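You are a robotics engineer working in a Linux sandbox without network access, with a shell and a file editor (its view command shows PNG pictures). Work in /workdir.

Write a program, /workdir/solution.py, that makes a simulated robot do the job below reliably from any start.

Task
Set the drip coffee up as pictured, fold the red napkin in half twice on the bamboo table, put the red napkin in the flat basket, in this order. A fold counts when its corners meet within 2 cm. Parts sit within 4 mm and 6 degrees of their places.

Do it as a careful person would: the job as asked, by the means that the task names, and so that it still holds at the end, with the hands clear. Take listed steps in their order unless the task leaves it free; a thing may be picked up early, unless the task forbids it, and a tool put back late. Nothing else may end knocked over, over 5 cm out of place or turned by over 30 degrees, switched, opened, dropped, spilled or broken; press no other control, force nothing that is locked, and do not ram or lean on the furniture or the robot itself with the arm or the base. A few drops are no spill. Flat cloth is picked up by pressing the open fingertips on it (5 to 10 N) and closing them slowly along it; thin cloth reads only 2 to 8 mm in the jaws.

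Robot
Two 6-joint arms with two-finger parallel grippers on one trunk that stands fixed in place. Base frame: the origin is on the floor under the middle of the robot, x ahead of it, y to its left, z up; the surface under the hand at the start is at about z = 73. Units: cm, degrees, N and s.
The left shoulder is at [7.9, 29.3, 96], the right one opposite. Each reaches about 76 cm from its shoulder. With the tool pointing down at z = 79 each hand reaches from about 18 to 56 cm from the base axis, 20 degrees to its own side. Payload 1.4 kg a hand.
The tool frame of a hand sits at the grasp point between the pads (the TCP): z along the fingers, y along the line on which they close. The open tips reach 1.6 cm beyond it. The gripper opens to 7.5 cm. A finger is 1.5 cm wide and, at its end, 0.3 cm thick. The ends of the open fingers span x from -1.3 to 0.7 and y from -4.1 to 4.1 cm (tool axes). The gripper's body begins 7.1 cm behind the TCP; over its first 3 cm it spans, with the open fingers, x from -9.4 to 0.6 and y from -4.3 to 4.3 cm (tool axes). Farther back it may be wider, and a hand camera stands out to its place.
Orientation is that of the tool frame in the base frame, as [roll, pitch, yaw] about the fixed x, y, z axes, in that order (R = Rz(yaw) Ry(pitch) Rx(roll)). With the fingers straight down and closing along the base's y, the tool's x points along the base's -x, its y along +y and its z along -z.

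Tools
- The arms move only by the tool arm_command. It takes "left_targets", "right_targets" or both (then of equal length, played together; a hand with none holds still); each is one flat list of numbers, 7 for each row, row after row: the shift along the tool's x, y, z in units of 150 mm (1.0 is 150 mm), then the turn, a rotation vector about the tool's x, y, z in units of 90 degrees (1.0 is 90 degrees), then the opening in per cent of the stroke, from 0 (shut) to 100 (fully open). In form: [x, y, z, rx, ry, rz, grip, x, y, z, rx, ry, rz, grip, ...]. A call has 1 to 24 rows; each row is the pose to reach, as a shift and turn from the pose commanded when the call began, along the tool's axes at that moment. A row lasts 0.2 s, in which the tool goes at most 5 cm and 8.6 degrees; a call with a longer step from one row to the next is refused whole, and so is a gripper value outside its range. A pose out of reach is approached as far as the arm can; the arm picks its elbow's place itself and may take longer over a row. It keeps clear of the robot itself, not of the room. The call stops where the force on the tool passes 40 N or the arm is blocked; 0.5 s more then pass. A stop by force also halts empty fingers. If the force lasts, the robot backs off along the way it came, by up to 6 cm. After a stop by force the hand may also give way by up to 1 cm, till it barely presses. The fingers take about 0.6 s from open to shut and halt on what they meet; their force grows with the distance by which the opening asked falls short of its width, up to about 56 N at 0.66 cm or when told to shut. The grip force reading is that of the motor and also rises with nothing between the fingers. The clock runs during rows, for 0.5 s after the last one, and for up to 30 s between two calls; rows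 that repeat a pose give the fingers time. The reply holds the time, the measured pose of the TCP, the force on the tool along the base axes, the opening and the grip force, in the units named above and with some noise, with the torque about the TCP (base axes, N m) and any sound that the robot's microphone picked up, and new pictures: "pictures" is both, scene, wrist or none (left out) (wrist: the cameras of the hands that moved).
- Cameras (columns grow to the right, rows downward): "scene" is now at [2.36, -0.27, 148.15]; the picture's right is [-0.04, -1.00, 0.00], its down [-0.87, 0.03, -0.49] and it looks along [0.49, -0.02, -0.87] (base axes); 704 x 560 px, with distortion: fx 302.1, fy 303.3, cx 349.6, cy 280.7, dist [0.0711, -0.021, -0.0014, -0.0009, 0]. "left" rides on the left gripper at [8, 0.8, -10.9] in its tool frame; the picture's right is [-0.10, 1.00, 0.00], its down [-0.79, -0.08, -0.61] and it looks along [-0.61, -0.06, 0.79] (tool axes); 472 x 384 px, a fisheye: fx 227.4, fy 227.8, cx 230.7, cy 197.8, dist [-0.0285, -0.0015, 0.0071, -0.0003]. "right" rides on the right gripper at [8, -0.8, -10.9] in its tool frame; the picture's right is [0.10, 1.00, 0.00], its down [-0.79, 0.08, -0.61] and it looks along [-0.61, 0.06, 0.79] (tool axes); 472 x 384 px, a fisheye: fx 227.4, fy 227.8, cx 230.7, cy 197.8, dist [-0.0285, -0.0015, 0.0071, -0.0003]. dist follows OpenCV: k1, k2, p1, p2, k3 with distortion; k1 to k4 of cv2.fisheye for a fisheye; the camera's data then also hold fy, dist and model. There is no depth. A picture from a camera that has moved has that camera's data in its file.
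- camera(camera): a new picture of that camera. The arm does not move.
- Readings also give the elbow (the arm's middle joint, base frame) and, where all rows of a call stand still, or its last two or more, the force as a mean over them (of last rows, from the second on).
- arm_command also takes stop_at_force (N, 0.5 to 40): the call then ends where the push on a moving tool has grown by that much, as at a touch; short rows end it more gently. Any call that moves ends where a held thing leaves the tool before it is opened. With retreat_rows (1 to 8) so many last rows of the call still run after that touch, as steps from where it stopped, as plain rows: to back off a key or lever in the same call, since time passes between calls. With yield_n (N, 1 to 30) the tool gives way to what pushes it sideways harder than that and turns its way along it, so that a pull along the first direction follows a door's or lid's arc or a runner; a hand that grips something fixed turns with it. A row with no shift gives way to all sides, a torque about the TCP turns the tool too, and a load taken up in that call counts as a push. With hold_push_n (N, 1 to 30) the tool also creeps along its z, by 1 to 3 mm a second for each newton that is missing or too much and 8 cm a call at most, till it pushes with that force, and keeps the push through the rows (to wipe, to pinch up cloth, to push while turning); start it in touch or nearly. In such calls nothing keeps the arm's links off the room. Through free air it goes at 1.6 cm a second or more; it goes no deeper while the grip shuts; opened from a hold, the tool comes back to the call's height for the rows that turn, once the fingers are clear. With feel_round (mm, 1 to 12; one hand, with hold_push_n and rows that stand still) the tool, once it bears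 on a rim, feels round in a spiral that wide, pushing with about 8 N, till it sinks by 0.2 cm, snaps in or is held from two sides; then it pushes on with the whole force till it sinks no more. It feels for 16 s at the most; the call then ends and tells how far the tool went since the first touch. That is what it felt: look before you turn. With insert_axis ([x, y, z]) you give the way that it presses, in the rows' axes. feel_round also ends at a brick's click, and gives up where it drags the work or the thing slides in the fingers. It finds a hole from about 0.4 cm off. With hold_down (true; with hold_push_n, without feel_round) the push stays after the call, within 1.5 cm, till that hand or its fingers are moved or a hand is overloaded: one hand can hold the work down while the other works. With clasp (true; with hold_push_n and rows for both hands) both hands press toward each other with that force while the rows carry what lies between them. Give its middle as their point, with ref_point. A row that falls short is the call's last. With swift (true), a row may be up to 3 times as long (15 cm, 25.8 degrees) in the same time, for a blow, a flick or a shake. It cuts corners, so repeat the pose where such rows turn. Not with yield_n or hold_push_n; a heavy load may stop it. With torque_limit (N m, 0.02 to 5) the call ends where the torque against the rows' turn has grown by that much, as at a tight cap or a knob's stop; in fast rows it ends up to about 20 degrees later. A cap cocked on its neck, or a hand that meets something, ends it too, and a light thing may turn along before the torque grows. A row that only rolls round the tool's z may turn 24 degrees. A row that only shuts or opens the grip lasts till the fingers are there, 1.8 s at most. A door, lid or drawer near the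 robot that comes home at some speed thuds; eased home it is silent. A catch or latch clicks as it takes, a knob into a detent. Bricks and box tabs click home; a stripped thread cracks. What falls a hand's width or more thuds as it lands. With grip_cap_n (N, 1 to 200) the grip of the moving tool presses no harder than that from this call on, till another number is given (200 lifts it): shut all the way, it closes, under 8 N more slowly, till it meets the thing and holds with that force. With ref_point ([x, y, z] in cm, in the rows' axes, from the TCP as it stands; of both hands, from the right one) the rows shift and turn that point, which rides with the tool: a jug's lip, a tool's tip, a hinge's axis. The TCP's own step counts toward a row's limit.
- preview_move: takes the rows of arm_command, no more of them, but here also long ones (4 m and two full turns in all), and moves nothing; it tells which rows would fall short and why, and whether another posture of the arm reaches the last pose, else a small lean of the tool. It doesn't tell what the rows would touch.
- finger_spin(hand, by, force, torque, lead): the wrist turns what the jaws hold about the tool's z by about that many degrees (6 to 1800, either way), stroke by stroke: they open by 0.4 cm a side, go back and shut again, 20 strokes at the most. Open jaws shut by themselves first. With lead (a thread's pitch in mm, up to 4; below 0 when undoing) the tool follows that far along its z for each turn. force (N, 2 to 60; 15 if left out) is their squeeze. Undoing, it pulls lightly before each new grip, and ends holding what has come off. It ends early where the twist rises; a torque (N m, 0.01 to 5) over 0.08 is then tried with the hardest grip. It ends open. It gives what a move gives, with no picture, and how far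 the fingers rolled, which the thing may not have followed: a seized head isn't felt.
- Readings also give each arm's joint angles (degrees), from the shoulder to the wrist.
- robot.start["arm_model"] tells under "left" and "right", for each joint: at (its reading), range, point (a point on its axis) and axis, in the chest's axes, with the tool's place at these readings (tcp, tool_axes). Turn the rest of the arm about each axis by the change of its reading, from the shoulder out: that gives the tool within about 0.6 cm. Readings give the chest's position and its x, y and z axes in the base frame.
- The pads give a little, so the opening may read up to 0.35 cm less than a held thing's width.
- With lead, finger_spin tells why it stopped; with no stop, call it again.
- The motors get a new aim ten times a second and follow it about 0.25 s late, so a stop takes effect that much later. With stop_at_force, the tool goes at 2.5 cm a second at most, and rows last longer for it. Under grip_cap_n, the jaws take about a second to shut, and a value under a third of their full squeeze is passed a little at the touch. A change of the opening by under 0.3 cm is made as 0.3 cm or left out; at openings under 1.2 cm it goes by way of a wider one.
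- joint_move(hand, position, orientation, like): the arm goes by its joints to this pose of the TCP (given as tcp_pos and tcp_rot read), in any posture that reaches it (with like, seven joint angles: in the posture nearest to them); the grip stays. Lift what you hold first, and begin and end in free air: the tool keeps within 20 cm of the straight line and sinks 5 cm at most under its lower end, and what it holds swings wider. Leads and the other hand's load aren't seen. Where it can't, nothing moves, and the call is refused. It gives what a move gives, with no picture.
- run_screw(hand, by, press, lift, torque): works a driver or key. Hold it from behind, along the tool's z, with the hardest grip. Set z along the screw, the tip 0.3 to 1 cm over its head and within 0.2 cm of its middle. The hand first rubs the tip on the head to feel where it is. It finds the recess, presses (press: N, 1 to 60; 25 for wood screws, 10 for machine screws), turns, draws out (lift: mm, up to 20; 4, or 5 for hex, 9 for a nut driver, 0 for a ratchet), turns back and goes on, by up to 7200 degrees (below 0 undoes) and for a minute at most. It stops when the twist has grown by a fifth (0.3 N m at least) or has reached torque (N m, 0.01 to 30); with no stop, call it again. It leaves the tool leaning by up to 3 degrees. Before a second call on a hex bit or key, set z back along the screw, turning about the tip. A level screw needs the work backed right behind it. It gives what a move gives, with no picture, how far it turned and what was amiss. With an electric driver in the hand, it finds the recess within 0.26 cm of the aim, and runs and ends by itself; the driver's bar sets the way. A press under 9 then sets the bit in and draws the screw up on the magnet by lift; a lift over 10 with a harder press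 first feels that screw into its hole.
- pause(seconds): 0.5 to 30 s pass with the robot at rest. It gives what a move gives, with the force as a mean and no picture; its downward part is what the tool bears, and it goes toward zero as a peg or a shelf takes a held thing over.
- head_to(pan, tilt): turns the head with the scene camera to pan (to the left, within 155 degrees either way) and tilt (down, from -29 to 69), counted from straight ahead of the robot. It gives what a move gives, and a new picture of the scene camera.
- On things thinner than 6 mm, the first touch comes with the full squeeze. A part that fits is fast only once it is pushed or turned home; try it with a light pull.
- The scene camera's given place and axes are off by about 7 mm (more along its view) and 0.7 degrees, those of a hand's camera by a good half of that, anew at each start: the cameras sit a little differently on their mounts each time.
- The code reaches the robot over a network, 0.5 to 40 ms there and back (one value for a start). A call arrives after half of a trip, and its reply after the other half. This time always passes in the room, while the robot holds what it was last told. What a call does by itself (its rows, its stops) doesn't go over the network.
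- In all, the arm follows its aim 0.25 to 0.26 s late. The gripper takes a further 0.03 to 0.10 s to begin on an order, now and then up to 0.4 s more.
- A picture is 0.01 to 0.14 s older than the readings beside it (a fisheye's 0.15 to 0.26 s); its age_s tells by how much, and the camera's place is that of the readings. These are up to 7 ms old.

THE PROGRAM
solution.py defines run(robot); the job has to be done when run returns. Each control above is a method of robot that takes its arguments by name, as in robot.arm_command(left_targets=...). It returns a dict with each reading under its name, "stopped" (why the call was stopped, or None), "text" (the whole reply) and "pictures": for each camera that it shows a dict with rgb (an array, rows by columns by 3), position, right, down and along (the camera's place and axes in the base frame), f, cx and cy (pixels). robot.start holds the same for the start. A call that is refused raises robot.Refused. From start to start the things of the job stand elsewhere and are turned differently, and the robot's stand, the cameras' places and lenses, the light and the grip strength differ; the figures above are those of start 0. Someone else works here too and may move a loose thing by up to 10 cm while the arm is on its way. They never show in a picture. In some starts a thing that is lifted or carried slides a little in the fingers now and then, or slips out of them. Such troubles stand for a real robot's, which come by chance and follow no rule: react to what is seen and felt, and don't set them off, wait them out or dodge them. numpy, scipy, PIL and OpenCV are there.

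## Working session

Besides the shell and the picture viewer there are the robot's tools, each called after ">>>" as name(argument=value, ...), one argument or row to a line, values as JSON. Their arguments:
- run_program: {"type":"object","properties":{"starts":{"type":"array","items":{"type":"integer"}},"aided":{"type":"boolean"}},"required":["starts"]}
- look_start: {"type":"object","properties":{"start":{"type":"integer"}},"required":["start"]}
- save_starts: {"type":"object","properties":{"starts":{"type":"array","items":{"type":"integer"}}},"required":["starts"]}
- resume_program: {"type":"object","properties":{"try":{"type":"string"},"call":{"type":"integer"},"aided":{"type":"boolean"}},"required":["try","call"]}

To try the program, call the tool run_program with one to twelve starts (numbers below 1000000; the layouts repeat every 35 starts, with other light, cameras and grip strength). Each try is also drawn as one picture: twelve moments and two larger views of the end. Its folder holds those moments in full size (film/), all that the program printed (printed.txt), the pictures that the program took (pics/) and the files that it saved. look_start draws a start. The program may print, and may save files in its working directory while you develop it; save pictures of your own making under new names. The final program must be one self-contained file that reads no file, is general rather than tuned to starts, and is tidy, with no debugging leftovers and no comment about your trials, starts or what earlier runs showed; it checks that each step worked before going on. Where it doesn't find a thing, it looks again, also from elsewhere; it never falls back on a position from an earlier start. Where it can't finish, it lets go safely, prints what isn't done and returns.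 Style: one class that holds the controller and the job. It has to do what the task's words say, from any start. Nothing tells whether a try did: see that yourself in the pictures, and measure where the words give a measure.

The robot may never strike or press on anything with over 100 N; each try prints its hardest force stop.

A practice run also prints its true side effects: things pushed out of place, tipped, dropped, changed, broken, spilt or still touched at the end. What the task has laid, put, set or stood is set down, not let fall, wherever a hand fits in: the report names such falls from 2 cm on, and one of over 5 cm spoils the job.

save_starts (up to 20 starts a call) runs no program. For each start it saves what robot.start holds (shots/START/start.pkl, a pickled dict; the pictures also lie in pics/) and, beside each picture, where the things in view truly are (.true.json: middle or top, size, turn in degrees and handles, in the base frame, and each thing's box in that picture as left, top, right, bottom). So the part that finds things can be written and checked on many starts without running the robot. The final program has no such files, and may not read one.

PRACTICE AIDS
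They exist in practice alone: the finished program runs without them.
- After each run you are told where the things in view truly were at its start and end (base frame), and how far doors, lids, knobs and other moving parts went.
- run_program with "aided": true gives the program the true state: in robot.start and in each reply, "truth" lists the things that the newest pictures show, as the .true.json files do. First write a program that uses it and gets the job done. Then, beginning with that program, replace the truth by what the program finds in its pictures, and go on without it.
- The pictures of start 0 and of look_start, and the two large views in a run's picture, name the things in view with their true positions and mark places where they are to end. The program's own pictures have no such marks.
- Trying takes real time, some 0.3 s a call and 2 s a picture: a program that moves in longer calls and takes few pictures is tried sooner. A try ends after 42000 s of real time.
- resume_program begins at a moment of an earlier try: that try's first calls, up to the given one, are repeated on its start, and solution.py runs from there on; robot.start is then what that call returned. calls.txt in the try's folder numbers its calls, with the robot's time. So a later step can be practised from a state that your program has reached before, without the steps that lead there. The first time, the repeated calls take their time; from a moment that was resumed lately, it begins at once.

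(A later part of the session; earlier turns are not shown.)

```bash
cd /workdir; cat src/70_napkin.py
```

```text
    # ------------------------------------------------------------ the napkin

    def find_napkin(self):
        """Looks the table over and finds the napkin; returns its length along its yaw and its width."""
        self.survey()
        picture, eye = self.pictures['scene'], self.eye('scene')
        spots = cloth_spots(picture, eye)
        if len(spots) * PITCH ** 2 < 100:
            raise RuntimeError('not found: napkin')
        self.corners, frame = cloth_corners(spots, self.yaw)
        self.cloth, self.yaw = spots[::7], heading(frame[:2, 0])
        self.edge = self.edge or table_edge(picture, eye, frame[1, 3])
        return np.ptp(carry(invert(frame), spots)[:, :2], axis=0)

    def fit_open_napkin(self):
        for quarter in range(4):
            yaw = heading(self.corners[2:].sum(0) - self.corners[:2].sum(0)) + 90 * quarter
            self.put('napkin', flat_frame(self.cloth.mean(0), yaw), [0.5, 0.5, 0.02, 0.1, 0.1, 2])
            if self.see('scene', 'napkin'):
                self.corners = np.roll(carry(self.pose('napkin'), CORNERS), quarter, 0)
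                return
        del self.anchor['napkin']

    def spot_corner(self, hand, frame, side, within):
        """The shift that puts a frame on a corner in a hand's last picture, or None. The cloth lies toward x and side."""
        picture, eye = self.pictures[hand], self.eye(hand)
        spots = carry(invert(frame), cloth_spots(picture, eye))[:, :2] * [1, side]
        spots = spots[(abs(spots - 1.5) < within + 2).all(1)]
        if len(spots) < 40:
            return None
        corner = spots[np.argmin(spots.sum(1))]
        for axis in (0, 1):
            along = spots[abs(spots[:, 1 - axis] - corner[1 - axis] - 1.3) < 0.7]
            corner[axis] = np.quantile(along[:, axis], 0.02) if len(along) else corner[axis]
        found = frame @ shift(corner[0], side * corner[1])
        around = carry(invert(eye) @ found, [[x, side * y, 0] for x, y in itertools.product((-0.9, 0, 1), repeat=2)])
        if abs(corner).max() < within and sample(picture['clear'], project(picture, around)).min() > 0.9:
            return (found - frame)[:3, 3]
        return None

    def spot_edges(self, hand, frame, side, within):
        """Does the same by the edges that meet at the corner, which a finger may hide."""
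        spots = carry(invert(frame), cloth_spots(self.pictures[hand], self.eye(hand)))[:, :2] * [1, side]
        spots = spots[(spots < 10).all(1)]
        corner = np.quantile(spots, 0.015, axis=0) if len(spots) * PITCH ** 2 > 35 else np.full(2, np.inf)
        return frame[:3, :2] @ (corner * [1, side]) if abs(corner).max() < within else None

    def track(self, frames, doubts, side, hem=True):
        """Corrects the hands' frames on their corners; a corner not yet seen moves with the other."""
        spot = self.spot_corner if hem else self.spot_edges
        steps = {hand: spot(hand, frames[hand], side * SIDE[hand], doubt) for hand, doubt in doubts.items()}
        for (hand, step), other in zip(steps.items(), reversed(steps.values())):
            if step is not None:
                frames[hand], doubts[hand] = shift(*step) @ frames[hand], max(doubts[hand] / 2, 1.5)
            elif other is not None and doubts[hand] > 3:
                frames[hand] = shift(*other) @ frames[hand]
            else:
                doubts[hand] = min(1.5 * doubts[hand], 6)

    def lead(self, *aims, level=(), upright=10, onward=(0, 0, 0), **options):
        """Moves the hands' fingertips through spots, each hand tilted so that it has room there and a step onward."""
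        ways = {hand: [] for hand in aims[0]}
        for aim in aims:
            tools, tilts = ease(aim, self.poses(), self.tilts, level, self.tools(), 0, upright, onward)
            self.tilts.update(tilts)
            for hand, way in ways.items():
                way.append(self.reading_for(hand, tools[hand]))
        if not self.glide(ways, **options):
            for hand in ways:
                self.settle(hand)
            self.glide({hand: way[-1:] for hand, way in ways.items()}, **options)
            if self.reading['stopped'] or max(norm((tools[hand] - self.tool(hand))[:3, 3]) for hand in ways) > 3:
                raise RuntimeError('the arms did not get to where they were sent')
        return tools

    def press(self, ways, shares, force):
        """Presses open fingers down and rolls each hand until both bear, the one toward its way the more by a share."""
        rolls, steps = dict.fromkeys(ways, 0.0), dict.fromkeys(ways, 1.2)
        for tries in range(V['levels']):
            rows = {}
            for hand, roll in rolls.items():
                tips = shift(*carry(self.aim[hand], TIPS)) @ turn(2, heading(ways[hand]))
                rows[hand] = [(tips @ turn(1, roll) @ invert(tips) @ self.aim[hand], self.gap[hand])] * (5 if tries else 10)
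            self.play(rows, hold_push_n=force)
            for hand, before in rolls.items():
                miss = shares[hand] - self.lever(hand, ways[hand]) / (self.gap[hand] / 2)
                steps[hand] = max(steps[hand] * (0.6 if miss * before < 0 else 1), 0.3)
                rolls[hand] = np.sign(miss) * steps[hand] * (miss < -0.5 or miss > 0.5 and steps[hand] > 0.3)
            self.levelled(ways, rolls)
            if not any(rolls.values()):
                break
        for hand in (hand for hand, roll in rolls.items() if shares[hand] and not roll):
            self.learn(lambda x: self.on_table(hand, ways[hand], x), hand)

    def on_table(self, hand, way, x):
        """The misfit of a pressed hand whose finger toward way stands on the cloth, and the other on the table."""
        tool = self.tool(hand, x)
        roll = np.degrees(tool[2, 1]) * np.sign(tool[:3, 1] @ way)
        return np.array([(carry(tool, TIPS)[2] - TABLE - 0.05) / 0.25, (roll - 1.3) / 1.0])

    def lever(self, hand, way):
        """How far toward way from the middle of the fingertips the table bears on them."""
        push = np.array(self.reading[hand + '_force'])
        moment = 100 * np.array(self.reading[hand + '_moment']) - np.cross(self.tool(hand)[:3, :3] @ TIPS, push)
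        return moment @ np.cross(way, [0, 0, 1]) / max(push[2], 3)

    def levelled(self, *args):
        pass

    def holds_cloth(self, hand):
        return self.gap[hand] == 0 and 0.07 < self.reading[hand + '_finger_gap'] < 2.0 and not self.load(hand)

    def pinch(self, frames, doubts, facings, spots, layers, upright=10):
        """Gathers cloth between the fingers and lifts it a little. Returns where in their frames the hands hold it.

        Each hand has a frame on a corner, with x into the cloth, and a spot in it. There its inner finger stands, while
        the outer one sweeps up the hem from the table.
        """
        def aim(hand):
            return carry(frames[hand], [spots[hand][0] - wide / 2, spots[hand][1], 0]), heading(ways[hand]) + 90 * facings[hand]

        def over(hand, z):
            (spot, yaw), (swing, lean, _) = aim(hand), self.tilts[hand]
            back = z * np.tan(np.radians(lean)) + 0.012 * lean
            return tips_pose(spot + carry(turn(2, yaw + swing), [-back, 0, z]), yaw + swing, lean, -(1 + 0.8 * layers) * facings[hand])

        def tilt(guesses):
            self.tilts.update(ease({hand: aim(hand) for hand in frames}, self.poses(), guesses, frames, self.tools(), wide, upright)[1])

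        def closing(hand, start, gap):
            pose, gap = gathering(self.aim[hand], ways[hand], start, gap, V['thick'][layers // 2], V['follow'])
            drift = V['drift'] * (layers == 2) * (0.6 + 2.4 * np.tan(np.radians(self.tilts[hand][1]))) * (start - gap) / wide
            return shift(*carry(turn(2, aim(hand)[1]), [-drift, 0, 0])) @ pose, gap

        height, wide, ways = 0.5 * layers - 0.3, V['gap1'] + V['wide4'] * (layers == 4), {hand: frame[:3, 0] for hand, frame in frames.items()}
        tilt(None)
        for hand in frames:
            self.travel(hand, over(hand, 9), gap=wide, look=True)
        for z in (height + 4, height + 1):
            self.track(frames, doubts, 1, layers < 4)
            tilt(self.tilts)
            self.glide({hand: [self.reading_for(hand, over(hand, z))] for hand in frames}, speed=2.0, look=True)
        self.anchor.pop('napkin', None)
        self.track(frames, doubts, 1, layers < 4)
        if max(doubts.values()) >= 6:
            raise RuntimeError("the napkin's corner is not where it was")
        for hand, _ in itertools.product(frames, range(2)):
            if norm((over(hand, height + 0.7) - self.tool(hand))[:2, 3]) > 0.2:
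                self.nudge(hand, over(hand, height + 0.7))
        held = {hand: spots[hand] + (carry(self.tool(hand), TIPS) - carry(over(hand, height + 0.7), TIPS)) @ frame[:3, :2]
                for hand, frame in frames.items()}
        self.press(ways, dict.fromkeys(frames, V['share'][layers // 2]), V['force'])
        self.pressed(frames, held, spots, V['force'])
        for _ in range(4):
            starts = {hand: self.reading[hand + '_finger_gap'] for hand in frames}
            shares = [*np.linspace(1, 0, int(max(starts.values()) / 0.35) + 2)[1:], 0, 0]
            if self.play({hand: [closing(hand, start, start * share) for share in shares] for hand, start in starts.items()}, look=True, hold_push_n=V['force']):
                break
        self.rise(frames, 3, 0)
        if not all(map(self.holds_cloth, frames)):
            raise RuntimeError('the fingers did not catch the napkin')
        return held

    def pressed(self, frames, held, deep, force):
        self.play({hand: [(self.aim[hand], self.gap[hand])] for hand in frames}, look=True, hold_push_n=force)

    def near_corners(self):
        """A frame in the middle of the near side with x along the napkin, and like frames on that side's ends."""
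        yaw = heading(self.corners[2:].sum(0) - self.corners[:2].sum(0))
        return flat_frame(self.corners[:2].mean(0), yaw), {hand: flat_frame(corner, yaw) for hand, corner in zip(SIDE, self.corners)}

    def align(self, tools):
        for (hand, goal), _ in itertools.product(tools.items(), range(2)):
            if abs(goal - self.tool(hand))[:3, 3].max() > 0.25:
                self.nudge(hand, goal)

    def slacken(self, frames):
        """Shifts the hands' frames toward each other, by more than the taut cloth holds the hands back."""
        way = turn(2, heading(carry(self.tool('left'), TIPS) - carry(self.tool('right'), TIPS)))[:3, 0]
        pull = np.mean([side * way @ (self.read(hand) - self.aim[hand])[:3, 3] for hand, side in SIDE.items()])
        for hand, side in SIDE.items():
            frames[hand] = shift(*side * way * (pull + V['slack']) * (pull > 0.15)) @ frames[hand]

    def open_toward(self, moves, opening):
        """Opens the fingers while each hand makes a small move."""
        shares = [*np.linspace(0, 1, int(4 + max(map(norm, moves.values()))) + 1)[1:], 1]
        if not self.play({hand: [(shift(*move * share) @ self.aim[hand], opening * share) for share in shares] for hand, move in moves.items()}, look=True):
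            self.play({hand: [(self.aim[hand], opening)] * 3 for hand in moves}, look=True)

    def rise(self, hands, height, gap=None):
        self.glide({hand: [shift(z=height) @ self.aim[hand]] for hand in hands}, gap=gap, speed=1.5, look=True)
        for hand in hands:
            self.settle(hand)

    def touch(self, aims, onward, gap=0.0, roll=0.0):
        """Presses fingertips on the cloth at spots, the hands leaning as little as lets them move onward."""
        ends = {hand: (spot + onward, yaw) for hand, (spot, yaw) in aims.items()}
        self.tilts.update(ease(ends, self.poses(), None, aims, self.tools(), 3, V['lean4'])[1])
        for z in (6, 2.2):
            poses = {}
            for hand, (spot, yaw) in aims.items():
                swing, lean, _ = self.tilts[hand]
                poses[hand] = tips_pose(spot + carry(turn(2, yaw + swing), [-z * np.tan(np.radians(lean)), 0, z]), yaw + swing, lean, roll)
            self.glide({hand: [self.reading_for(hand, pose)] for hand, pose in poses.items()}, gap=gap, speed=2.0, look=z < 3)
        self.align(poses)
        self.play({hand: [(self.aim[hand], gap)] * 10 for hand in aims}, look=True, hold_push_n=V['force2'])

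    def smooth(self, hand, corner, inset, facing):
        """Strokes a creased hem flat toward a corner, a frame with x into the cloth.

        One finger holds the cloth down while the other, a little higher, opens over the hem.
        """
        way, start, lift = corner[:3, 0], V['gap4'], V['lift4']
        spot = carry(corner, [V['behind'] - start / 2, inset, 0])
        self.touch({hand: (spot, heading(way) + 90 * facing)}, -3 * way, start, facing * np.degrees(lift / (start + 0.3)))
        gaps = np.minimum(np.arange(start + 0.4, V['behind'] + V['past'] + 0.8, 0.4), V['behind'] + V['past'])
        self.play({hand: [gathering(self.aim[hand], way, start, gap, -lift, V['follow4']) for gap in gaps]}, look=True, hold_push_n=V['force2'])

    def slide(self, aims, way):
        """Presses shut fingers on the napkin and draws it over the table."""
        self.touch(aims, way)
        self.glide({hand: [shift(*way) @ self.aim[hand]] for hand in aims}, speed=0.8, hold_push_n=V['force2'])
        self.rise(aims, 8)
        self.corners += way

    def draw_back(self, facings, width):
        """Slides the napkin away from the table's edge and the trunk until there is room to pinch its near hem."""
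        start = self.near_corners()[0]
        way = start[:3, 0] * (max(self.edge + V['room1'], V['near1']) - self.corners[:2, 0].min())
        if way[0] > 1.5:
            self.anchor.pop('napkin', None)
            for hand, pose in ease(line_aims(start, 11, 12, width + 4, facings), self.poses())[0].items():
                self.travel(hand, pose, gap=0)
            self.slide(line_aims(start, 13, 0, width, facings), way)

    def first_fold(self):
        """Lifts the napkin by its near corners, lays its lower half down and the upper half back on it."""
        def aims(frame, x, z):
            return line_aims(frame, x, z, width, facings)

        def over(x, z):
            return {hand: (carry(frame, [V['hold1'][hand == 'right'] + x, held[hand][1] + V['bias1'][hand == 'right'], z]), heading(site[:2, 0]) + 90)
                    for hand, frame in ends.items()}

        self.fit_open_napkin()
        self.draw_back({'left': -0.5, 'right': 0.5}, 22)
        facings, site = {'left': 1, 'right': 1}, strip_site(self.poses(), self.edge, self.corners[:, 1].max())
        start, frames = self.near_corners()
        lean = ease(line_aims(site, 4, 3, 27.5, facings), self.poses(), None, SIDE)[1]['left'][1]
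        spots = {hand: (V['deep1'], SIDE[hand] * inset) for hand, inset in zip(SIDE, V['inset1'])}
        held = self.pinch(frames, dict.fromkeys(SIDE, 4), facings, spots, 1, np.clip(lean - 5, 10, V['up1']))
        width, hang = norm(self.corners[0] - self.corners[1]) + held['left'][1] - held['right'][1], SQUARE - 2.6
        self.lead(aims(start, 4, 6), aims(start, 7, 17), aims(start, 9, hang + 2), speed=2.0, look=True)
        self.lead(*(aims(blend(start @ shift(9), site @ shift(-2), share), 0, hang + 2) for share in (0.25, 0.5, 0.75, 1)), speed=2.0, look=True)
        self.lead(aims(site, 3.5, hang - 3), aims(site, 10, hang - 10), aims(site, 17, hang - 17), speed=1.5, look=True)
        ends = {hand: site @ shift(y=-SIDE[hand] * SQUARE / 2) for hand in SIDE}
        doubts = dict.fromkeys(SIDE, 6)
        for x, z in (*V['way1'], (0, V['low1'])):
            self.track(ends, doubts, 1)
            self.lead(over(x, z), level=SIDE if z < 5 else (), speed=1.5, look=True)
        self.slacken(ends)
        self.align(self.lead(over(0, V['low1']), level=SIDE, speed=1.0))
        self.open_toward(dict.fromkeys(SIDE, -site[:3, 0] * V['fore1']), V['open1'])
        self.retire(SIDE, 6, ['right'])
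        self.park('right')
        self.yaw = heading(site[:2, 1])
        self.flatten({'left': ends['right'] @ turn(2, 90)})

    def flatten(self, frames):
        """Strokes along the crease that the first fold's pinch has left at the strip's near corner."""
        doubts = {'left': 4}
        for z in (9, 5):
            spot = carry(frames['left'], [3, -1.5, z])
            self.travel('left', ease({'left': (spot, heading(frames['left'][:2, 0]) - 90)}, self.poses(), None, SIDE, self.tools())[0]['left'], gap=5, look=True)
            self.track(frames, doubts, 1)
        self.smooth('left', frames['left'], -V['inset4'], -1)
        self.rise(['left'], 7)

    def left_behind(self, frame):
        """The area of cloth under and behind the left hand's lifted fingers; frame has its x into the cloth."""
        under = flat_frame(carry(self.tool('left'), TIPS), heading(frame[:2, 0]))
        spots = carry(invert(under), cloth_spots(self.pictures['left'], self.eye('left')))
        return np.all(abs(spots[:, :2] - [-2.4, -1.5]) < [1.2, 2.5], axis=1).sum() * PITCH ** 2

    def take_open_corner(self, frame):
        """Pinches the strip's two loose layers and lifts them to see that both are held; else it lays them flat again."""
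        frames, way = {'left': frame}, frame[:3, 0]
        held = self.pinch(frames, {'left': 5}, {'left': -1}, {'left': (V['deep2'], -V['inset2'][0])}, 2, V['up2'][0])
        low = self.tool('left')
        if self.reading['left_finger_gap'] < V['wedge']:
            self.go('left', shift(*way * V['try2'][0] + [0, 0, V['try2'][1]]) @ low, speed=1.5, look=True)
            both = self.left_behind(frame) < V['trail']
            if both:
                return held, low
            self.go('left', low, speed=1.5)
        self.open_toward({'left': -way * V['fore1']}, V['open1'])
        self.rise(['left'], 6)
        self.flatten(frames)
        raise RuntimeError("the fingers did not catch both of the napkin's layers")

    def second_fold(self):
        """Lifts the strip's near end over to its far end."""
        def over(x, z, hands=SIDE):
            return {hand: (carry(ends[hand], [V['land'] - x, V['wide2'] * (hand == 'right') - held[hand][1] - V['out2'], z]),
                           heading(start[:2, 0]) + 90 * facings[hand]) for hand in hands}

        facings = {'left': -1, 'right': 1}
        self.draw_back({'left': -0.5}, 0)
        start, frames = self.near_corners()
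        held, low = self.take_open_corner(frames['left'])
        self.go('left', tips_pose([*carry(low, TIPS)[:2], TABLE + V['wait2']], heading(start[:2, 0]) - 90, V['lean2']), speed=2.0)
        held |= self.pinch({'right': frames['right']}, {'right': 5}, facings, {'right': (V['deep2'], V['inset2'][1])}, 2, V['up2'][1])
        back = max(self.corners[2:, 0].mean() - max(V['far'], self.edge + 18), 0)
        ends = dict.fromkeys(SIDE, flat_frame(self.corners[3] - back * start[:3, 0], heading(start[:2, 0]) + 180))
        way = start[:3, 0]
        doubts, style = {'left': 7}, dict(level=['left'], upright=V['up3'], onward=way * V['fore2'])
        self.lead(over(V['land'] - 24.8, 6), speed=1.5, look=True)
        self.lead(over(V['land'] - 20.8, 10), over(V['land'] - 14.3, 11), **style, speed=1.5, look=True)
        for x, z in (*V['way2'], (0, V['low2'])):
            self.track(ends, doubts, -1)
            ends['right'] = ends['left']
            self.lead(over(x, z), **style, speed=1.5, look=True)
        self.slacken(ends)
        self.align(self.lead(over(0, V['low2'], ['right']), **style, speed=1.5, look=True))
        self.open_toward({'right': way * V['fore2']}, V['open2'])
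        self.retire(['right'], 7)
        self.align(self.lead(over(0, V['low4'], ['left']), **{**style, 'upright': V['up4']}, speed=1.5, look=True))
        self.open_toward({'left': way * V['fore4'] + [0, 0, V['rise4']]}, V['open4'])
        self.rise(['left'], 6)
        self.smooth('left', ends['left'], V['inset4'], 1)
        self.retire(['left'], 7)

    def fold(self):
        """Folds the napkin until its outline is that of four layers."""
        for _ in range(3):
            length, width = self.find_napkin()
            if max(length, width) < 21:
                return
            if length < 26 or 21 < width < 26:
                break
            (self.first_fold if width > 21 else self.second_fold)()
        raise RuntimeError('the napkin does not lie fit for folding')

    def retire(self, hands, height, leaving=None):
        """Takes hands up off the cloth, and then those that are leaving toward their own sides."""
        self.rise(hands, height)
        aims = {}
        for hand in hands if leaving is None else leaving:
            spot, yaw = carry(self.tool(hand), TIPS), heading(-self.tool(hand)[:2, 0])
            aims[hand] = np.array([0.55 * spot[0] + 16, spot[1] - V['aside'] * SIDE[hand], TABLE + 17]), 0.6 * yaw
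        if aims:
            self.lead(aims)

    def swivel(self, start, end):
        """Slides and turns the folded napkin from one frame to another under the left hand's open fingertips."""
        def way(yaw, z=0.0):
            frames = (blend(start, end, share) for share in np.linspace(0, 1, 5))
            return [tips_pose(carry(frame, [0, 0, z]), heading(frame[:2, 0]) + yaw, V['lean5']) for frame in frames]

        poses, gap = self.poses(), V['gap5']
        yaw = min(range(-180, 180, 10), key=lambda yaw: sum(norm(strains('left', pose, gap, poses)) + 0.01 * abs(joints('left', pose)[5]) for pose in way(yaw)))
        self.travel('left', way(yaw, 7)[0], gap=gap, look=True)
        self.go('left', way(yaw, 2.5)[0], speed=2.0)
        for share in np.linspace(0, 1, V['stages'] + 1)[1:]:
            self.press({'left': self.tool('left')[:3, 1] * [1, 1, 0]}, {'left': 0}, V['force5'])
            before = blend(start, end, share - 1 / V['stages'])
            steps = (blend(start, end, share - rest / V['stages']) for rest in (0.5, 0))
            self.go('left', *(step @ invert(before) @ self.tool('left') for step in steps), speed=V['speed5'], look=True, hold_push_n=V['force5'])
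        self.retire(['left'], 7)
        self.yaw += 0.8 * untwist(invert(start) @ end)[5]

    def lane(self):
        """How far ahead the folded napkin passes between the table's edge and the server."""
        nearest = carry(self.pose('server'), [[x, y, 0] for x in (-6.4, 6.4) for y in (-4.7, 4.7)])[:, 0].min() - 2
        return max(min(self.pose('basket')[0, 3], nearest - V['lane'], 45), self.edge + 10)

    def line_up(self):
        """Brings the folded napkin into its lane, within the right hand's reach and with its last fold ahead."""
        x = self.lane()
        for _ in range(3):
            start = flat_frame(self.cloth.mean(0), self.yaw)
            end = flat_frame([x, max(30 - np.sqrt(49 ** 2 - (x - 6) ** 2), -5)], V['yaw5'])
            if norm((end - start)[:3, 3]) < 5 and abs(untwist(invert(start) @ end)[5]) < 25:
                return
            self.swivel(start, end)
            self.find_napkin()

    def draw_into_basket(self):
        """Draws the folded napkin by the middle of its last fold over the table and the basket's rim."""
        def trail(frame, x, z):
            return {'right': (carry(frame, [x, 0, z]), heading(frame[:2, 0]) + 90)}

        spine, ends = self.near_corners()
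        spot = (V['deep3'], norm(self.corners[0] - self.corners[1]) / 2 + 0.5)
        self.pinch({'right': ends['right']}, {'right': 5}, {'right': -1}, {'right': spot}, 4)
        start, basket = flat_frame(carry(self.tool('right'), TIPS), heading(spine[:2, 0]) + 180), self.pose('basket')
        end = flat_frame(basket[:3, 3], (heading(basket[:2, 0]) + 45) % 90 - 135)
        gate = flat_frame([self.lane(), min(end[1, 3] + V['gate'], start[1, 3] - 3)], -90)
        across = carry(invert(end), gate[:3, 3])[1]
        rim = flat_frame(carry(end, [-10, 0.3 * across, 0]), heading(end[:2, 0]) - 1.5 * across)
        end = end @ shift(y=-0.1 * across)
        self.lead(trail(start, 2, V['high4']), trail(gate, 0, V['high4']), trail(rim, 0, V['high5']), speed=V['speed3'], look=True)
        self.lead(trail(end, -2, V['high5']), trail(end, V['end3'] - 0.7, V['high5'] - 2.5), speed=V['speed3'], look=True)
        self.align(self.lead(trail(end, V['end3'], V['low3']), level=['right'], speed=1.0, look=True))
        self.open_toward({'right': end[:3, 0] * V['fore3']}, V['open3'])
        self.rise(['right'], 8)
        self.yaw = heading(end[:2, 0]) + 180

    def share_in_basket(self):
        self.find_napkin()
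        return np.mean(abs(carry(invert(self.pose('basket')), self.cloth)[:, :2]).max(1) < 11)

    def stow(self):
        if self.share_in_basket() < 0.1:
            self.line_up()
            self.draw_into_basket()
        if self.share_in_basket() < 0.9:
            raise RuntimeError('the napkin does not lie in the basket')
```

>>> run_program(
  starts=[1031,1024,1022,1036,1016,1020,1021,1032,1039,1038,1040,1042],
  aided=true,
)

```text
start 1031: the program ran to its end; ended at 219 s after 93 calls; force stops 0; side effects: none; picture: runs/047_start1031/film.png
truly, at the start (base frame, cm): coffee server middle [65.5, -25.1, 73.9], turned -95.0 degrees; small tumbler middle [51.8, -15.2, 76.9], turned -100.0 degrees; phin cup middle [40.6, -23.3, 76.0], turned -71.0 degrees; phin press middle [42.4, -13.0, 75.0], turned -108.0 degrees; phin lid middle [52.6, -23.5, 74.5], turned -93.0 degrees; milk pot middle [42.4, -32.9, 75.3], turned -93.0 degrees; small tea cup middle [50.4, -31.3, 75.1], turned -96.0 degrees; red napkin middle [55.5, 7.2, 73.0], its own corners [[40.9, 23.9, 73.1], [38.9, -6.2, 73.1], [69.1, -8.9, 73.1], [71.2, 21.3, 73.1]], 100% lying open; bamboo table top [70.0, 21.5, 73.0], turned -90.0 degrees; guest basket top [54.5, -48.0, 73.4], turned -83.0 degrees; flat basket middle [54.5, -48.0, 74.2], turned -83.0 degrees
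truly, at the end (base frame, cm): coffee server middle [65.5, -25.1, 73.9], turned -95.0 degrees; small tumbler middle [58.0, -13.5, 76.9], turned -102.0 degrees; phin cup middle [40.6, -23.3, 76.0], turned -71.0 degrees; phin press middle [42.4, -13.0, 75.0], turned -108.0 degrees; phin lid middle [52.6, -23.5, 74.5], turned -93.0 degrees; milk pot middle [42.4, -32.9, 75.3], turned -93.0 degrees; small tea cup middle [50.4, -31.3, 75.1], turned -96.0 degrees; red napkin middle [48.4, 5.0, 73.6], its own corners [[52.8, 14.2, 73.1], [54.6, 12.6, 74.5], [53.7, 12.8, 74.0], [53.3, 13.1, 73.1]], 27% lying open; bamboo table top [70.0, 21.5, 73.0], turned -90.0 degrees; guest basket top [54.5, -48.0, 73.4], turned -83.0 degrees; flat basket middle [54.5, -48.0, 74.2], turned -83.0 degrees

start 1024: the program ran to its end; ended at 294 s after 132 calls; force stops 0; side effects: none; picture: runs/047_start1024/film.png
truly, at the start (base frame, cm): coffee server middle [64.5, -24.0, 73.9], turned -90.0 degrees; small tumbler middle [50.0, -13.8, 76.9], turned -97.0 degrees; phin cup middle [43.4, -23.8, 76.0], turned -170.0 degrees; phin press middle [40.1, -12.7, 75.0], turned -91.0 degrees; phin lid middle [52.5, -22.0, 74.5], turned -80.0 degrees; milk pot middle [40.1, -34.0, 75.3], turned -90.0 degrees; small tea cup middle [51.0, -32.2, 75.1], turned -83.0 degrees; red napkin middle [53.2, 6.3, 73.0], its own corners [[39.0, 23.4, 73.1], [36.3, -6.7, 73.1], [66.5, -10.1, 73.1], [69.2, 20.0, 73.1]], 100% lying open; bamboo table top [70.0, 21.5, 73.0], turned -90.0 degrees; guest basket top [54.0, -48.4, 73.4], turned -94.0 degrees; flat basket middle [54.0, -48.4, 74.2], turned -94.0 degrees
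truly, at the end (base frame, cm): coffee server middle [64.5, -24.0, 73.9], turned -90.0 degrees; small tumbler middle [54.1, -12.6, 75.6], turned -83.0 degrees; phin cup middle [43.4, -23.8, 76.0], turned -170.0 degrees; phin press middle [40.1, -12.7, 75.0], turned -91.0 degrees; phin lid middle [52.5, -22.0, 74.5], turned -80.0 degrees; milk pot middle [40.1, -34.0, 75.3], turned -90.0 degrees; small tea cup middle [51.0, -32.2, 75.1], turned -83.0 degrees; red napkin middle [48.5, 5.2, 73.5], its own corners [[52.6, 14.5, 73.1], [53.9, 13.8, 73.1], [52.5, 14.0, 73.8], [53.5, 13.2, 73.1]], 28% lying open; bamboo table top [70.0, 21.5, 73.0], turned -90.0 degrees; guest basket top [54.0, -48.4, 73.4], turned -94.0 degrees; flat basket middle [54.0, -48.4, 74.2], turned -94.0 degrees

start 1022: the program ran to its end; ended at 190 s after 82 calls; force stops 0; side effects: guest napkin is still touched; picture: runs/047_start1022/film.png
truly, at the start (base frame, cm): coffee server middle [51.9, -24.5, 73.9], turned -72.0 degrees; small tumbler middle [37.8, -15.2, 76.9], turned -92.0 degrees; phin cup middle [28.8, -23.8, 76.0], turned -84.0 degrees; phin press middle [27.2, -12.2, 75.0], turned -81.0 degrees; phin lid middle [37.8, -23.9, 74.5], turned -89.0 degrees; milk pot middle [26.5, -32.3, 75.3], turned -83.0 degrees; small tea cup middle [36.4, -32.7, 75.1], turned -111.0 degrees; red napkin middle [37.5, 6.6, 73.0], its own corners [[22.8, 23.2, 73.1], [21.0, -7.0, 73.1], [51.3, -9.3, 73.1], [53.0, 20.9, 73.1]], 100% lying open; bamboo table top [55.0, 21.5, 73.0], turned -90.0 degrees; guest basket top [35.7, -47.6, 73.4], turned -91.0 degrees; flat basket middle [35.7, -47.6, 74.2], turned -91.0 degrees; coffee leaflet middle [75.1, -23.7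, 86.3], turned -97.0 degrees
truly, at the end (base frame, cm): coffee server middle [51.9, -24.5, 73.9], turned -72.0 degrees; small tumbler middle [37.8, -15.2, 76.9], turned -92.0 degrees; phin cup middle [28.8, -23.8, 76.0], turned -84.0 degrees; phin press middle [27.2, -12.2, 75.0], turned -81.0 degrees; phin lid middle [37.8, -23.9, 74.5], turned -89.0 degrees; milk pot middle [26.5, -32.3, 75.3], turned -83.0 degrees; small tea cup middle [36.4, -32.7, 75.1], turned -111.0 degrees; red napkin middle [40.3, 4.9, 74.1], its own corners [[53.8, 13.4, 73.2], [28.4, 10.0, 76.4], [28.7, 8.6, 74.1], [54.1, 13.1, 73.1]], 42% lying open; bamboo table top [55.0, 21.5, 73.0], turned -90.0 degrees; flat basket middle [35.7, -47.6, 74.2], turned -91.0 degrees; teal t-shirt middle [46.6, 50.5, 73.2], its own corners (two of the hem, then the upper outer ends) [[24.7, 32.3, 73.2], [22.3, 65.5, 73.2], [56.3, 76.5, 73.3], [59.8, 26.2, 73.3]], the middle of its top edge [66.8, 52.0, 73.2], 100% lying open

start 1036: the program ran to its end; ended at 73 s after 35 calls; force stops 0; side effects: guest napkin is still touched; picture: runs/047_start1036/film.png
truly, at the start (base frame, cm): coffee server middle [59.7, -15.0, 73.9], turned -89.0 degrees; small tumbler middle [47.1, -10.2, 76.9], turned -113.0 degrees; phin cup middle [37.8, -18.5, 76.0], turned -93.0 degrees; phin press middle [36.2, -9.0, 75.0], turned 55.0 degrees; phin lid middle [47.8, -19.0, 74.5], turned -90.0 degrees; milk pot middle [37.2, -26.2, 75.3], turned -87.0 degrees; small tea cup middle [44.1, -26.6, 75.1], turned 98.0 degrees; red napkin middle [47.5, 12.2, 73.0], its own corners [[31.3, 27.3, 73.1], [32.4, -2.9, 73.1], [62.8, -2.3, 73.1], [61.6, 27.9, 73.1]], 100% lying open; bamboo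 table top [65.0, 26.5, 73.0], turned -90.0 degrees; guest basket top [47.9, -42.0, 73.4], turned -85.0 degrees; flat basket middle [47.9, -42.0, 74.2], turned -85.0 degrees
truly, at the end (base frame, cm): coffee server middle [59.7, -15.0, 73.9], turned -89.0 degrees; small tumbler middle [47.1, -10.2, 76.9], turned -113.0 degrees; phin cup middle [37.8, -18.5, 76.0], turned -93.0 degrees; phin press middle [36.2, -9.0, 75.0], turned 55.0 degrees; phin lid middle [47.8, -19.0, 74.5], turned -90.0 degrees; milk pot middle [37.2, -26.2, 75.3], turned -87.0 degrees; small tea cup middle [44.1, -26.6, 75.1], turned 98.0 degrees; red napkin middle [47.8, 12.8, 73.2], its own corners [[35.3, 28.1, 74.7], [32.7, -1.4, 73.1], [62.7, -2.0, 73.1], [61.8, 28.2, 73.1]], 99% lying open; bamboo table top [65.0, 26.5, 73.0], turned -90.0 degrees; teal t-shirt middle [56.6, 55.5, 73.2], its own corners (two of the hem, then the upper outer ends) [[34.7, 37.3, 73.2], [32.3, 70.5, 73.2], [66.3, 81.5, 73.3], [69.8, 31.2, 73.3]], the middle of its top edge [76.8, 57.0, 73.2], 100% lying open; flat basket middle [47.9, -42.0, 74.2], turned -85.0 degrees

start 1016: the program ran to its end; ended at 276 s after 123 calls; force stops 0; side effects: none; picture: runs/047_start1016/film.png
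truly, at the start (base frame, cm): coffee server middle [61.7, -20.1, 73.9], turned -80.0 degrees; small tumbler middle [44.4, -10.0, 76.9], turned -99.0 degrees; phin cup middle [39.4, -19.6, 76.0], turned -87.0 degrees; phin press middle [34.0, -7.3, 75.0], turned -93.0 degrees; phin lid middle [48.2, -19.2, 74.5], turned -87.0 degrees; milk pot middle [39.4, -28.5, 75.3], turned -84.0 degrees; small tea cup middle [48.8, -27.9, 75.1], turned -84.0 degrees; red napkin middle [52.0, 11.3, 73.0], its own corners [[34.8, 25.3, 73.1], [38.0, -4.8, 73.1], [68.2, -2.1, 73.1], [65.0, 27.9, 73.1]], 100% lying open; bamboo table top [65.0, 26.5, 73.0], turned -90.0 degrees; guest basket top [48.1, -43.2, 73.4], turned -91.0 degrees; flat basket middle [48.1, -43.2, 74.2], turned -91.0 degrees
truly, at the end (base frame, cm): coffee server middle [61.7, -20.1, 73.9], turned -80.0 degrees; small tumbler middle [52.2, -7.6, 76.9], turned -100.0 degrees; phin cup middle [39.4, -19.6, 76.0], turned -87.0 degrees; phin press middle [34.0, -7.3, 75.0], turned -93.0 degrees; phin lid middle [48.2, -19.2, 74.5], turned -87.0 degrees; milk pot middle [39.4, -28.5, 75.3], turned -84.0 degrees; small tea cup middle [48.8, -27.9, 75.1], turned -84.0 degrees; red napkin middle [42.3, 9.3, 73.5], its own corners [[46.9, 18.6, 73.1], [47.5, 16.2, 73.2], [47.3, 17.7, 73.8], [47.5, 17.3, 73.1]], 27% lying open; bamboo table top [65.0, 26.5, 73.0], turned -90.0 degrees; guest basket top [48.1, -43.2, 73.4], turned -91.0 degrees; flat basket middle [48.1, -43.2, 74.2], turned -91.0 degrees

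start 1020: the program ran to its end; ended at 228 s after 101 calls; force stops 0; side effects: none; picture: runs/047_start1020/film.png
truly, at the start (base frame, cm): coffee server middle [70.4, -15.0, 73.9], turned -79.0 degrees; small tumbler middle [54.8, -11.6, 76.9], turned -92.0 degrees; phin cup middle [43.2, -18.0, 76.0], turned -87.0 degrees; phin press middle [45.3, -9.4, 75.0], turned -117.0 degrees; phin lid middle [54.1, -19.1, 74.5], turned -86.0 degrees; milk pot middle [44.5, -27.0, 75.3], turned -18.0 degrees; small tea cup middle [57.6, -26.6, 75.1], turned -100.0 degrees; red napkin middle [58.6, 12.3, 73.0], its own corners [[43.5, 28.6, 73.1], [42.5, -1.7, 73.1], [72.8, -3.3, 73.1], [73.8, 26.9, 73.1]], 100% lying open; bamboo table top [70.0, 26.5, 73.0], turned -90.0 degrees; guest basket top [53.5, -42.6, 73.4], turned -90.0 degrees; flat basket middle [53.5, -42.6, 74.2], turned -90.0 degrees
truly, at the end (base frame, cm): coffee server middle [70.4, -15.0, 73.9], turned -79.0 degrees; small tumbler middle [58.3, -8.3, 76.9], turned -60.0 degrees; phin cup middle [43.2, -18.0, 76.0], turned -87.0 degrees; phin press middle [45.3, -9.4, 75.0], turned -117.0 degrees; phin lid middle [54.1, -19.1, 74.5], turned -86.0 degrees; milk pot middle [44.5, -27.0, 75.3], turned -18.0 degrees; small tea cup middle [57.6, -26.6, 75.1], turned -100.0 degrees; red napkin middle [48.7, 4.7, 73.5], its own corners [[54.4, 13.4, 73.1], [54.2, 12.8, 73.5], [53.1, 12.5, 73.8], [54.0, 13.5, 73.1]], 27% lying open; bamboo table top [70.0, 26.5, 73.0], turned -90.0 degrees; guest basket top [53.5, -42.6, 73.4], turned -90.0 degrees; flat basket middle [53.5, -42.6, 74.2], turned -90.0 degrees

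start 1021: the program ran to its end; ended at 225 s after 97 calls; force stops 0; side effects: none; picture: runs/047_start1021/film.png
truly, at the start (base frame, cm): coffee server middle [56.1, -22.8, 73.9], turned -94.0 degrees; small tumbler middle [38.5, -13.8, 76.9], turned -152.0 degrees; phin cup middle [31.0, -23.6, 76.0], turned -172.0 degrees; phin press middle [29.7, -13.2, 75.0], turned -174.0 degrees; phin lid middle [42.5, -23.5, 74.5], turned -86.0 degrees; milk pot middle [33.9, -31.6, 75.3], turned -95.0 degrees; small tea cup middle [42.5, -32.3, 75.1], turned -91.0 degrees; red napkin middle [45.2, 7.6, 73.0], its own corners [[29.3, 23.1, 73.1], [29.8, -7.2, 73.1], [60.2, -7.3, 73.1], [59.6, 23.0, 73.1]], 100% lying open; bamboo table top [60.0, 21.5, 73.0], turned -90.0 degrees; guest basket top [42.6, -47.4, 73.4], turned -85.0 degrees; flat basket middle [42.6, -47.4, 74.2], turned -85.0 degrees
truly, at the end (base frame, cm): coffee server middle [56.1, -22.8, 73.9], turned -94.0 degrees; small tumbler middle [42.1, -12.5, 75.6], turned -99.0 degrees; phin cup middle [31.0, -23.6, 76.0], turned -172.0 degrees; phin press middle [29.7, -13.2, 75.0], turned -174.0 degrees; phin lid middle [42.5, -23.5, 74.5], turned -86.0 degrees; milk pot middle [33.9, -31.6, 75.3], turned -95.0 degrees; small tea cup middle [42.5, -32.3, 75.1], turned -91.0 degrees; red napkin middle [39.7, 7.9, 73.5], its own corners [[45.7, 16.8, 73.1], [46.3, 15.3, 73.6], [43.5, 15.7, 73.6], [45.9, 15.7, 73.1]], 27% lying open; bamboo table top [60.0, 21.5, 73.0], turned -90.0 degrees; guest basket top [42.6, -47.4, 73.4], turned -85.0 degrees; flat basket middle [42.6, -47.4, 74.2], turned -85.0 degrees; teal t-shirt middle [51.6, 50.5, 73.2], its own corners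 (two of the hem, then the upper outer ends) [[29.7, 32.3, 73.2], [27.3, 65.5, 73.2], [61.3, 76.5, 73.3], [64.8, 26.2, 73.3]], the middle of its top edge [71.8, 52.0, 73.2], 100% lying open

start 1032: the program ran to its end; ended at 224 s after 96 calls; force stops 0; side effects: none; picture: runs/047_start1032/film.png
truly, at the start (base frame, cm): coffee server middle [66.1, -21.6, 73.9], turned -89.0 degrees; small tumbler middle [53.3, -10.6, 76.9], turned -97.0 degrees; phin cup middle [44.3, -19.0, 76.0], turned -88.0 degrees; phin press middle [45.0, -9.6, 75.0], turned -95.0 degrees; phin lid middle [53.7, -19.7, 74.5], turned -90.0 degrees; milk pot middle [41.7, -27.5, 75.3], turned -43.0 degrees; small tea cup middle [49.3, -27.1, 75.1], turned -98.0 degrees; red napkin middle [55.1, 10.9, 73.0], its own corners [[39.6, 26.8, 73.1], [39.3, -3.5, 73.1], [69.7, -4.3, 73.1], [69.9, 25.9, 73.1]], 100% lying open; bamboo table top [70.0, 26.5, 73.0], turned -90.0 degrees; guest basket top [51.1, -42.9, 73.4], turned -86.0 degrees; flat basket middle [51.1, -42.9, 74.2], turned -86.0 degrees
truly, at the end (base frame, cm): coffee server middle [66.1, -21.6, 73.9], turned -89.0 degrees; small tumbler middle [58.9, -8.8, 76.9], turned -77.0 degrees; phin cup middle [44.3, -19.0, 76.0], turned -88.0 degrees; phin press middle [45.0, -9.6, 75.0], turned -95.0 degrees; phin lid middle [53.7, -19.7, 74.5], turned -90.0 degrees; milk pot middle [41.7, -27.5, 75.3], turned -43.0 degrees; small tea cup middle [49.3, -27.1, 75.1], turned -98.0 degrees; red napkin middle [47.0, 6.6, 73.6], its own corners [[50.0, 16.4, 73.1], [51.8, 14.3, 74.0], [50.5, 15.0, 73.9], [50.9, 15.5, 73.1]], 27% lying open; bamboo table top [70.0, 26.5, 73.0], turned -90.0 degrees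; guest basket top [51.1, -42.9, 73.4], turned -86.0 degrees; flat basket middle [51.1, -42.9, 74.2], turned -86.0 degrees

start 1039: the program ran to its end; ended at 341 s after 153 calls; force stops 0; side effects: none; picture: runs/047_start1039/film.png
truly, at the start (base frame, cm): coffee server middle [66.7, -19.1, 73.9], turned -71.0 degrees; small tumbler middle [49.9, -10.5, 76.9], turned -77.0 degrees; phin cup middle [42.3, -23.3, 76.0], turned -22.0 degrees; phin press middle [41.0, -7.0, 75.0], turned 117.0 degrees; phin lid middle [52.0, -19.9, 74.5], turned -87.0 degrees; milk pot middle [43.3, -32.1, 75.3], turned 171.0 degrees; small tea cup middle [52.2, -26.9, 75.1], turned -88.0 degrees; red napkin middle [56.1, 10.9, 73.0], its own corners [[42.6, 28.5, 73.1], [38.7, -1.5, 73.1], [68.7, -6.0, 73.1], [72.6, 24.0, 73.1]], 100% lying open; bamboo table top [70.0, 26.5, 73.0], turned -90.0 degrees; guest basket top [58.1, -43.0, 73.4], turned -87.0 degrees; flat basket middle [58.1, -43.0, 74.2], turned -87.0 degrees
truly, at the end (base frame, cm): coffee server middle [66.7, -19.1, 73.9], turned -71.0 degrees; small tumbler middle [49.4, -10.5, 76.9], turned -81.0 degrees; phin cup middle [42.3, -23.3, 76.0], turned -22.0 degrees; phin press middle [41.0, -7.0, 75.0], turned 117.0 degrees; phin lid middle [52.0, -19.9, 74.5], turned -87.0 degrees; milk pot middle [43.3, -32.1, 75.3], turned 171.0 degrees; small tea cup middle [52.2, -26.9, 75.1], turned -88.0 degrees; red napkin middle [46.8, 4.2, 73.7], its own corners [[50.3, 13.0, 73.1], [52.4, 12.5, 73.5], [51.0, 13.2, 74.0], [50.5, 12.6, 73.1]], 26% lying open; bamboo table top [70.0, 26.5, 73.0], turned -90.0 degrees; guest basket top [58.1, -43.0, 73.4], turned -87.0 degrees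; flat basket middle [58.1, -43.0, 74.2], turned -87.0 degrees; teal t-shirt middle [61.6, 55.5, 73.2], its own corners (two of the hem, then the upper outer ends) [[39.7, 37.3, 73.2], [37.3, 70.5, 73.2], [71.3, 81.5, 73.3], [74.8, 31.2, 73.3]], the middle of its top edge [81.8, 57.0, 73.2], 100% lying open

start 1038: the program ran to its end; ended at 302 s after 135 calls; force stops 0; side effects: none; picture: runs/047_start1038/film.png
truly, at the start (base frame, cm): coffee server middle [64.5, -23.6, 73.9], turned 3.0 degrees; small tumbler middle [50.1, -15.2, 76.9], turned -70.0 degrees; phin cup middle [39.2, -22.4, 76.0], turned -93.0 degrees; phin press middle [35.1, -14.2, 75.0], turned -88.0 degrees; phin lid middle [50.3, -24.1, 74.5], turned -83.0 degrees; milk pot middle [34.9, -33.9, 75.3], turned 174.0 degrees; small tea cup middle [44.4, -31.7, 75.1], turned -102.0 degrees; red napkin middle [48.0, 6.5, 73.0], its own corners [[32.0, 21.8, 73.1], [32.7, -8.4, 73.1], [63.1, -8.2, 73.1], [62.3, 22.0, 73.1]], 100% lying open; bamboo table top [65.0, 21.5, 73.0], turned -90.0 degrees; guest basket top [51.0, -47.1, 73.4], turned -87.0 degrees; flat basket middle [51.0, -47.1, 74.2], turned -87.0 degrees
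truly, at the end (base frame, cm): coffee server middle [64.5, -23.6, 73.9], turned 3.0 degrees; small tumbler middle [50.1, -15.2, 76.9], turned -70.0 degrees; phin cup middle [39.2, -22.4, 76.0], turned -93.0 degrees; phin press middle [35.1, -14.2, 75.0], turned -88.0 degrees; phin lid middle [50.3, -24.1, 74.5], turned -83.0 degrees; milk pot middle [34.9, -33.9, 75.3], turned 174.0 degrees; small tea cup middle [44.4, -31.7, 75.1], turned -102.0 degrees; red napkin middle [40.5, 9.7, 73.7], its own corners [[44.6, 19.5, 73.1], [45.1, 19.0, 74.0], [43.0, 18.2, 73.5], [46.6, 16.9, 73.1]], 27% lying open; bamboo table top [65.0, 21.5, 73.0], turned -90.0 degrees; guest basket top [51.0, -47.1, 73.4], turned -87.0 degrees; flat basket middle [51.0, -47.1, 74.2], turned -87.0 degrees; teal t-shirt middle [56.6, 50.5, 73.2], its own corners (two of the hem, then the upper outer ends) [[34.7, 32.3, 73.2], [32.3, 65.5, 73.2], [66.3, 76.5, 73.3], [69.8, 26.2, 73.3]], the middle of its top edge [76.8, 52.0, 73.2], 100% lying open

start 1040: the program ran to its end; ended at 221 s after 94 calls; force stops 0; side effects: none; picture: runs/047_start1040/film.png
truly, at the start (base frame, cm): coffee server middle [64.9, -10.9, 73.9], turned -93.0 degrees; small tumbler middle [46.8, -3.9, 76.9], turned -72.0 degrees; phin cup middle [41.0, -13.7, 76.0], turned -92.0 degrees; phin press middle [38.5, -5.6, 75.0], turned -14.0 degrees; phin lid middle [52.1, -13.8, 74.5], turned -84.0 degrees; milk pot middle [42.8, -22.0, 75.3], turned -106.0 degrees; small tea cup middle [53.1, -21.4, 75.1], turned -86.0 degrees; red napkin middle [57.5, 17.2, 73.0], its own corners [[42.1, 33.2, 73.1], [41.6, 2.9, 73.1], [72.0, 1.9, 73.1], [72.4, 32.1, 73.1]], 100% lying open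; bamboo table top [70.0, 31.5, 73.0], turned -90.0 degrees; guest basket top [52.3, -37.7, 73.4], turned -83.0 degrees; flat basket middle [52.3, -37.7, 74.2], turned -83.0 degrees
truly, at the end (base frame, cm): coffee server middle [65.4, -11.0, 73.9], turned -96.0 degrees; small tumbler middle [56.7, -4.2, 76.9], turned -63.0 degrees; phin cup middle [41.0, -13.7, 76.0], turned -92.0 degrees; phin press middle [38.5, -5.6, 75.0], turned -14.0 degrees; phin lid middle [52.1, -13.8, 74.5], turned -84.0 degrees; milk pot middle [42.8, -22.0, 75.3], turned -106.0 degrees; small tea cup middle [53.1, -21.4, 75.1], turned -86.0 degrees; red napkin middle [45.4, 13.3, 73.5], its own corners [[50.7, 21.8, 73.1], [50.5, 21.5, 73.2], [49.0, 22.2, 74.2], [50.2, 22.0, 73.1]], 27% lying open; bamboo table top [70.0, 31.5, 73.0], turned -90.0 degrees; guest basket top [52.3, -37.7, 73.4], turned -83.0 degrees; flat basket middle [52.3, -37.7, 74.2], turned -83.0 degrees

start 1042: the program ran to its end; ended at 159 s after 67 calls; force stops 0; side effects: guest napkin is still touched; picture: runs/047_start1042/film.png
truly, at the start (base frame, cm): coffee server middle [66.2, -21.4, 73.9], turned 91.0 degrees; small tumbler middle [52.4, -9.7, 76.9], turned -177.0 degrees; phin cup middle [43.0, -18.7, 76.0], turned -90.0 degrees; phin press middle [42.0, -7.3, 75.0], turned 171.0 degrees; phin lid middle [53.5, -18.5, 74.5], turned -91.0 degrees; milk pot middle [40.7, -28.5, 75.3], turned -94.0 degrees; small tea cup middle [49.4, -27.4, 75.1], turned 132.0 degrees; red napkin middle [55.1, 10.9, 73.0], its own corners [[39.6, 26.8, 73.1], [39.3, -3.5, 73.1], [69.7, -4.3, 73.1], [69.9, 25.9, 73.1]], 100% lying open; bamboo table top [70.0, 26.5, 73.0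], turned -90.0 degrees; guest basket top [55.3, -42.5, 73.4], turned -88.0 degrees; flat basket middle [55.3, -42.5, 74.2], turned -88.0 degrees
truly, at the end (base frame, cm): coffee server middle [66.2, -21.4, 73.9], turned 91.0 degrees; small tumbler middle [52.4, -9.7, 76.9], turned -177.0 degrees; phin cup middle [43.0, -18.7, 76.0], turned -90.0 degrees; phin press middle [42.0, -7.3, 75.0], turned 171.0 degrees; phin lid middle [53.5, -18.5, 74.5], turned -91.0 degrees; milk pot middle [40.7, -28.5, 75.3], turned -94.0 degrees; small tea cup middle [49.4, -27.4, 75.1], turned 132.0 degrees; red napkin middle [52.8, 6.1, 73.6], its own corners [[66.6, 14.7, 73.4], [41.0, 10.1, 75.4], [41.1, 10.0, 74.5], [66.8, 14.5, 73.1]], 47% lying open; bamboo table top [70.0, 26.5, 73.0], turned -90.0 degrees; flat basket middle [55.3, -42.5, 74.2], turned -88.0 degrees
```

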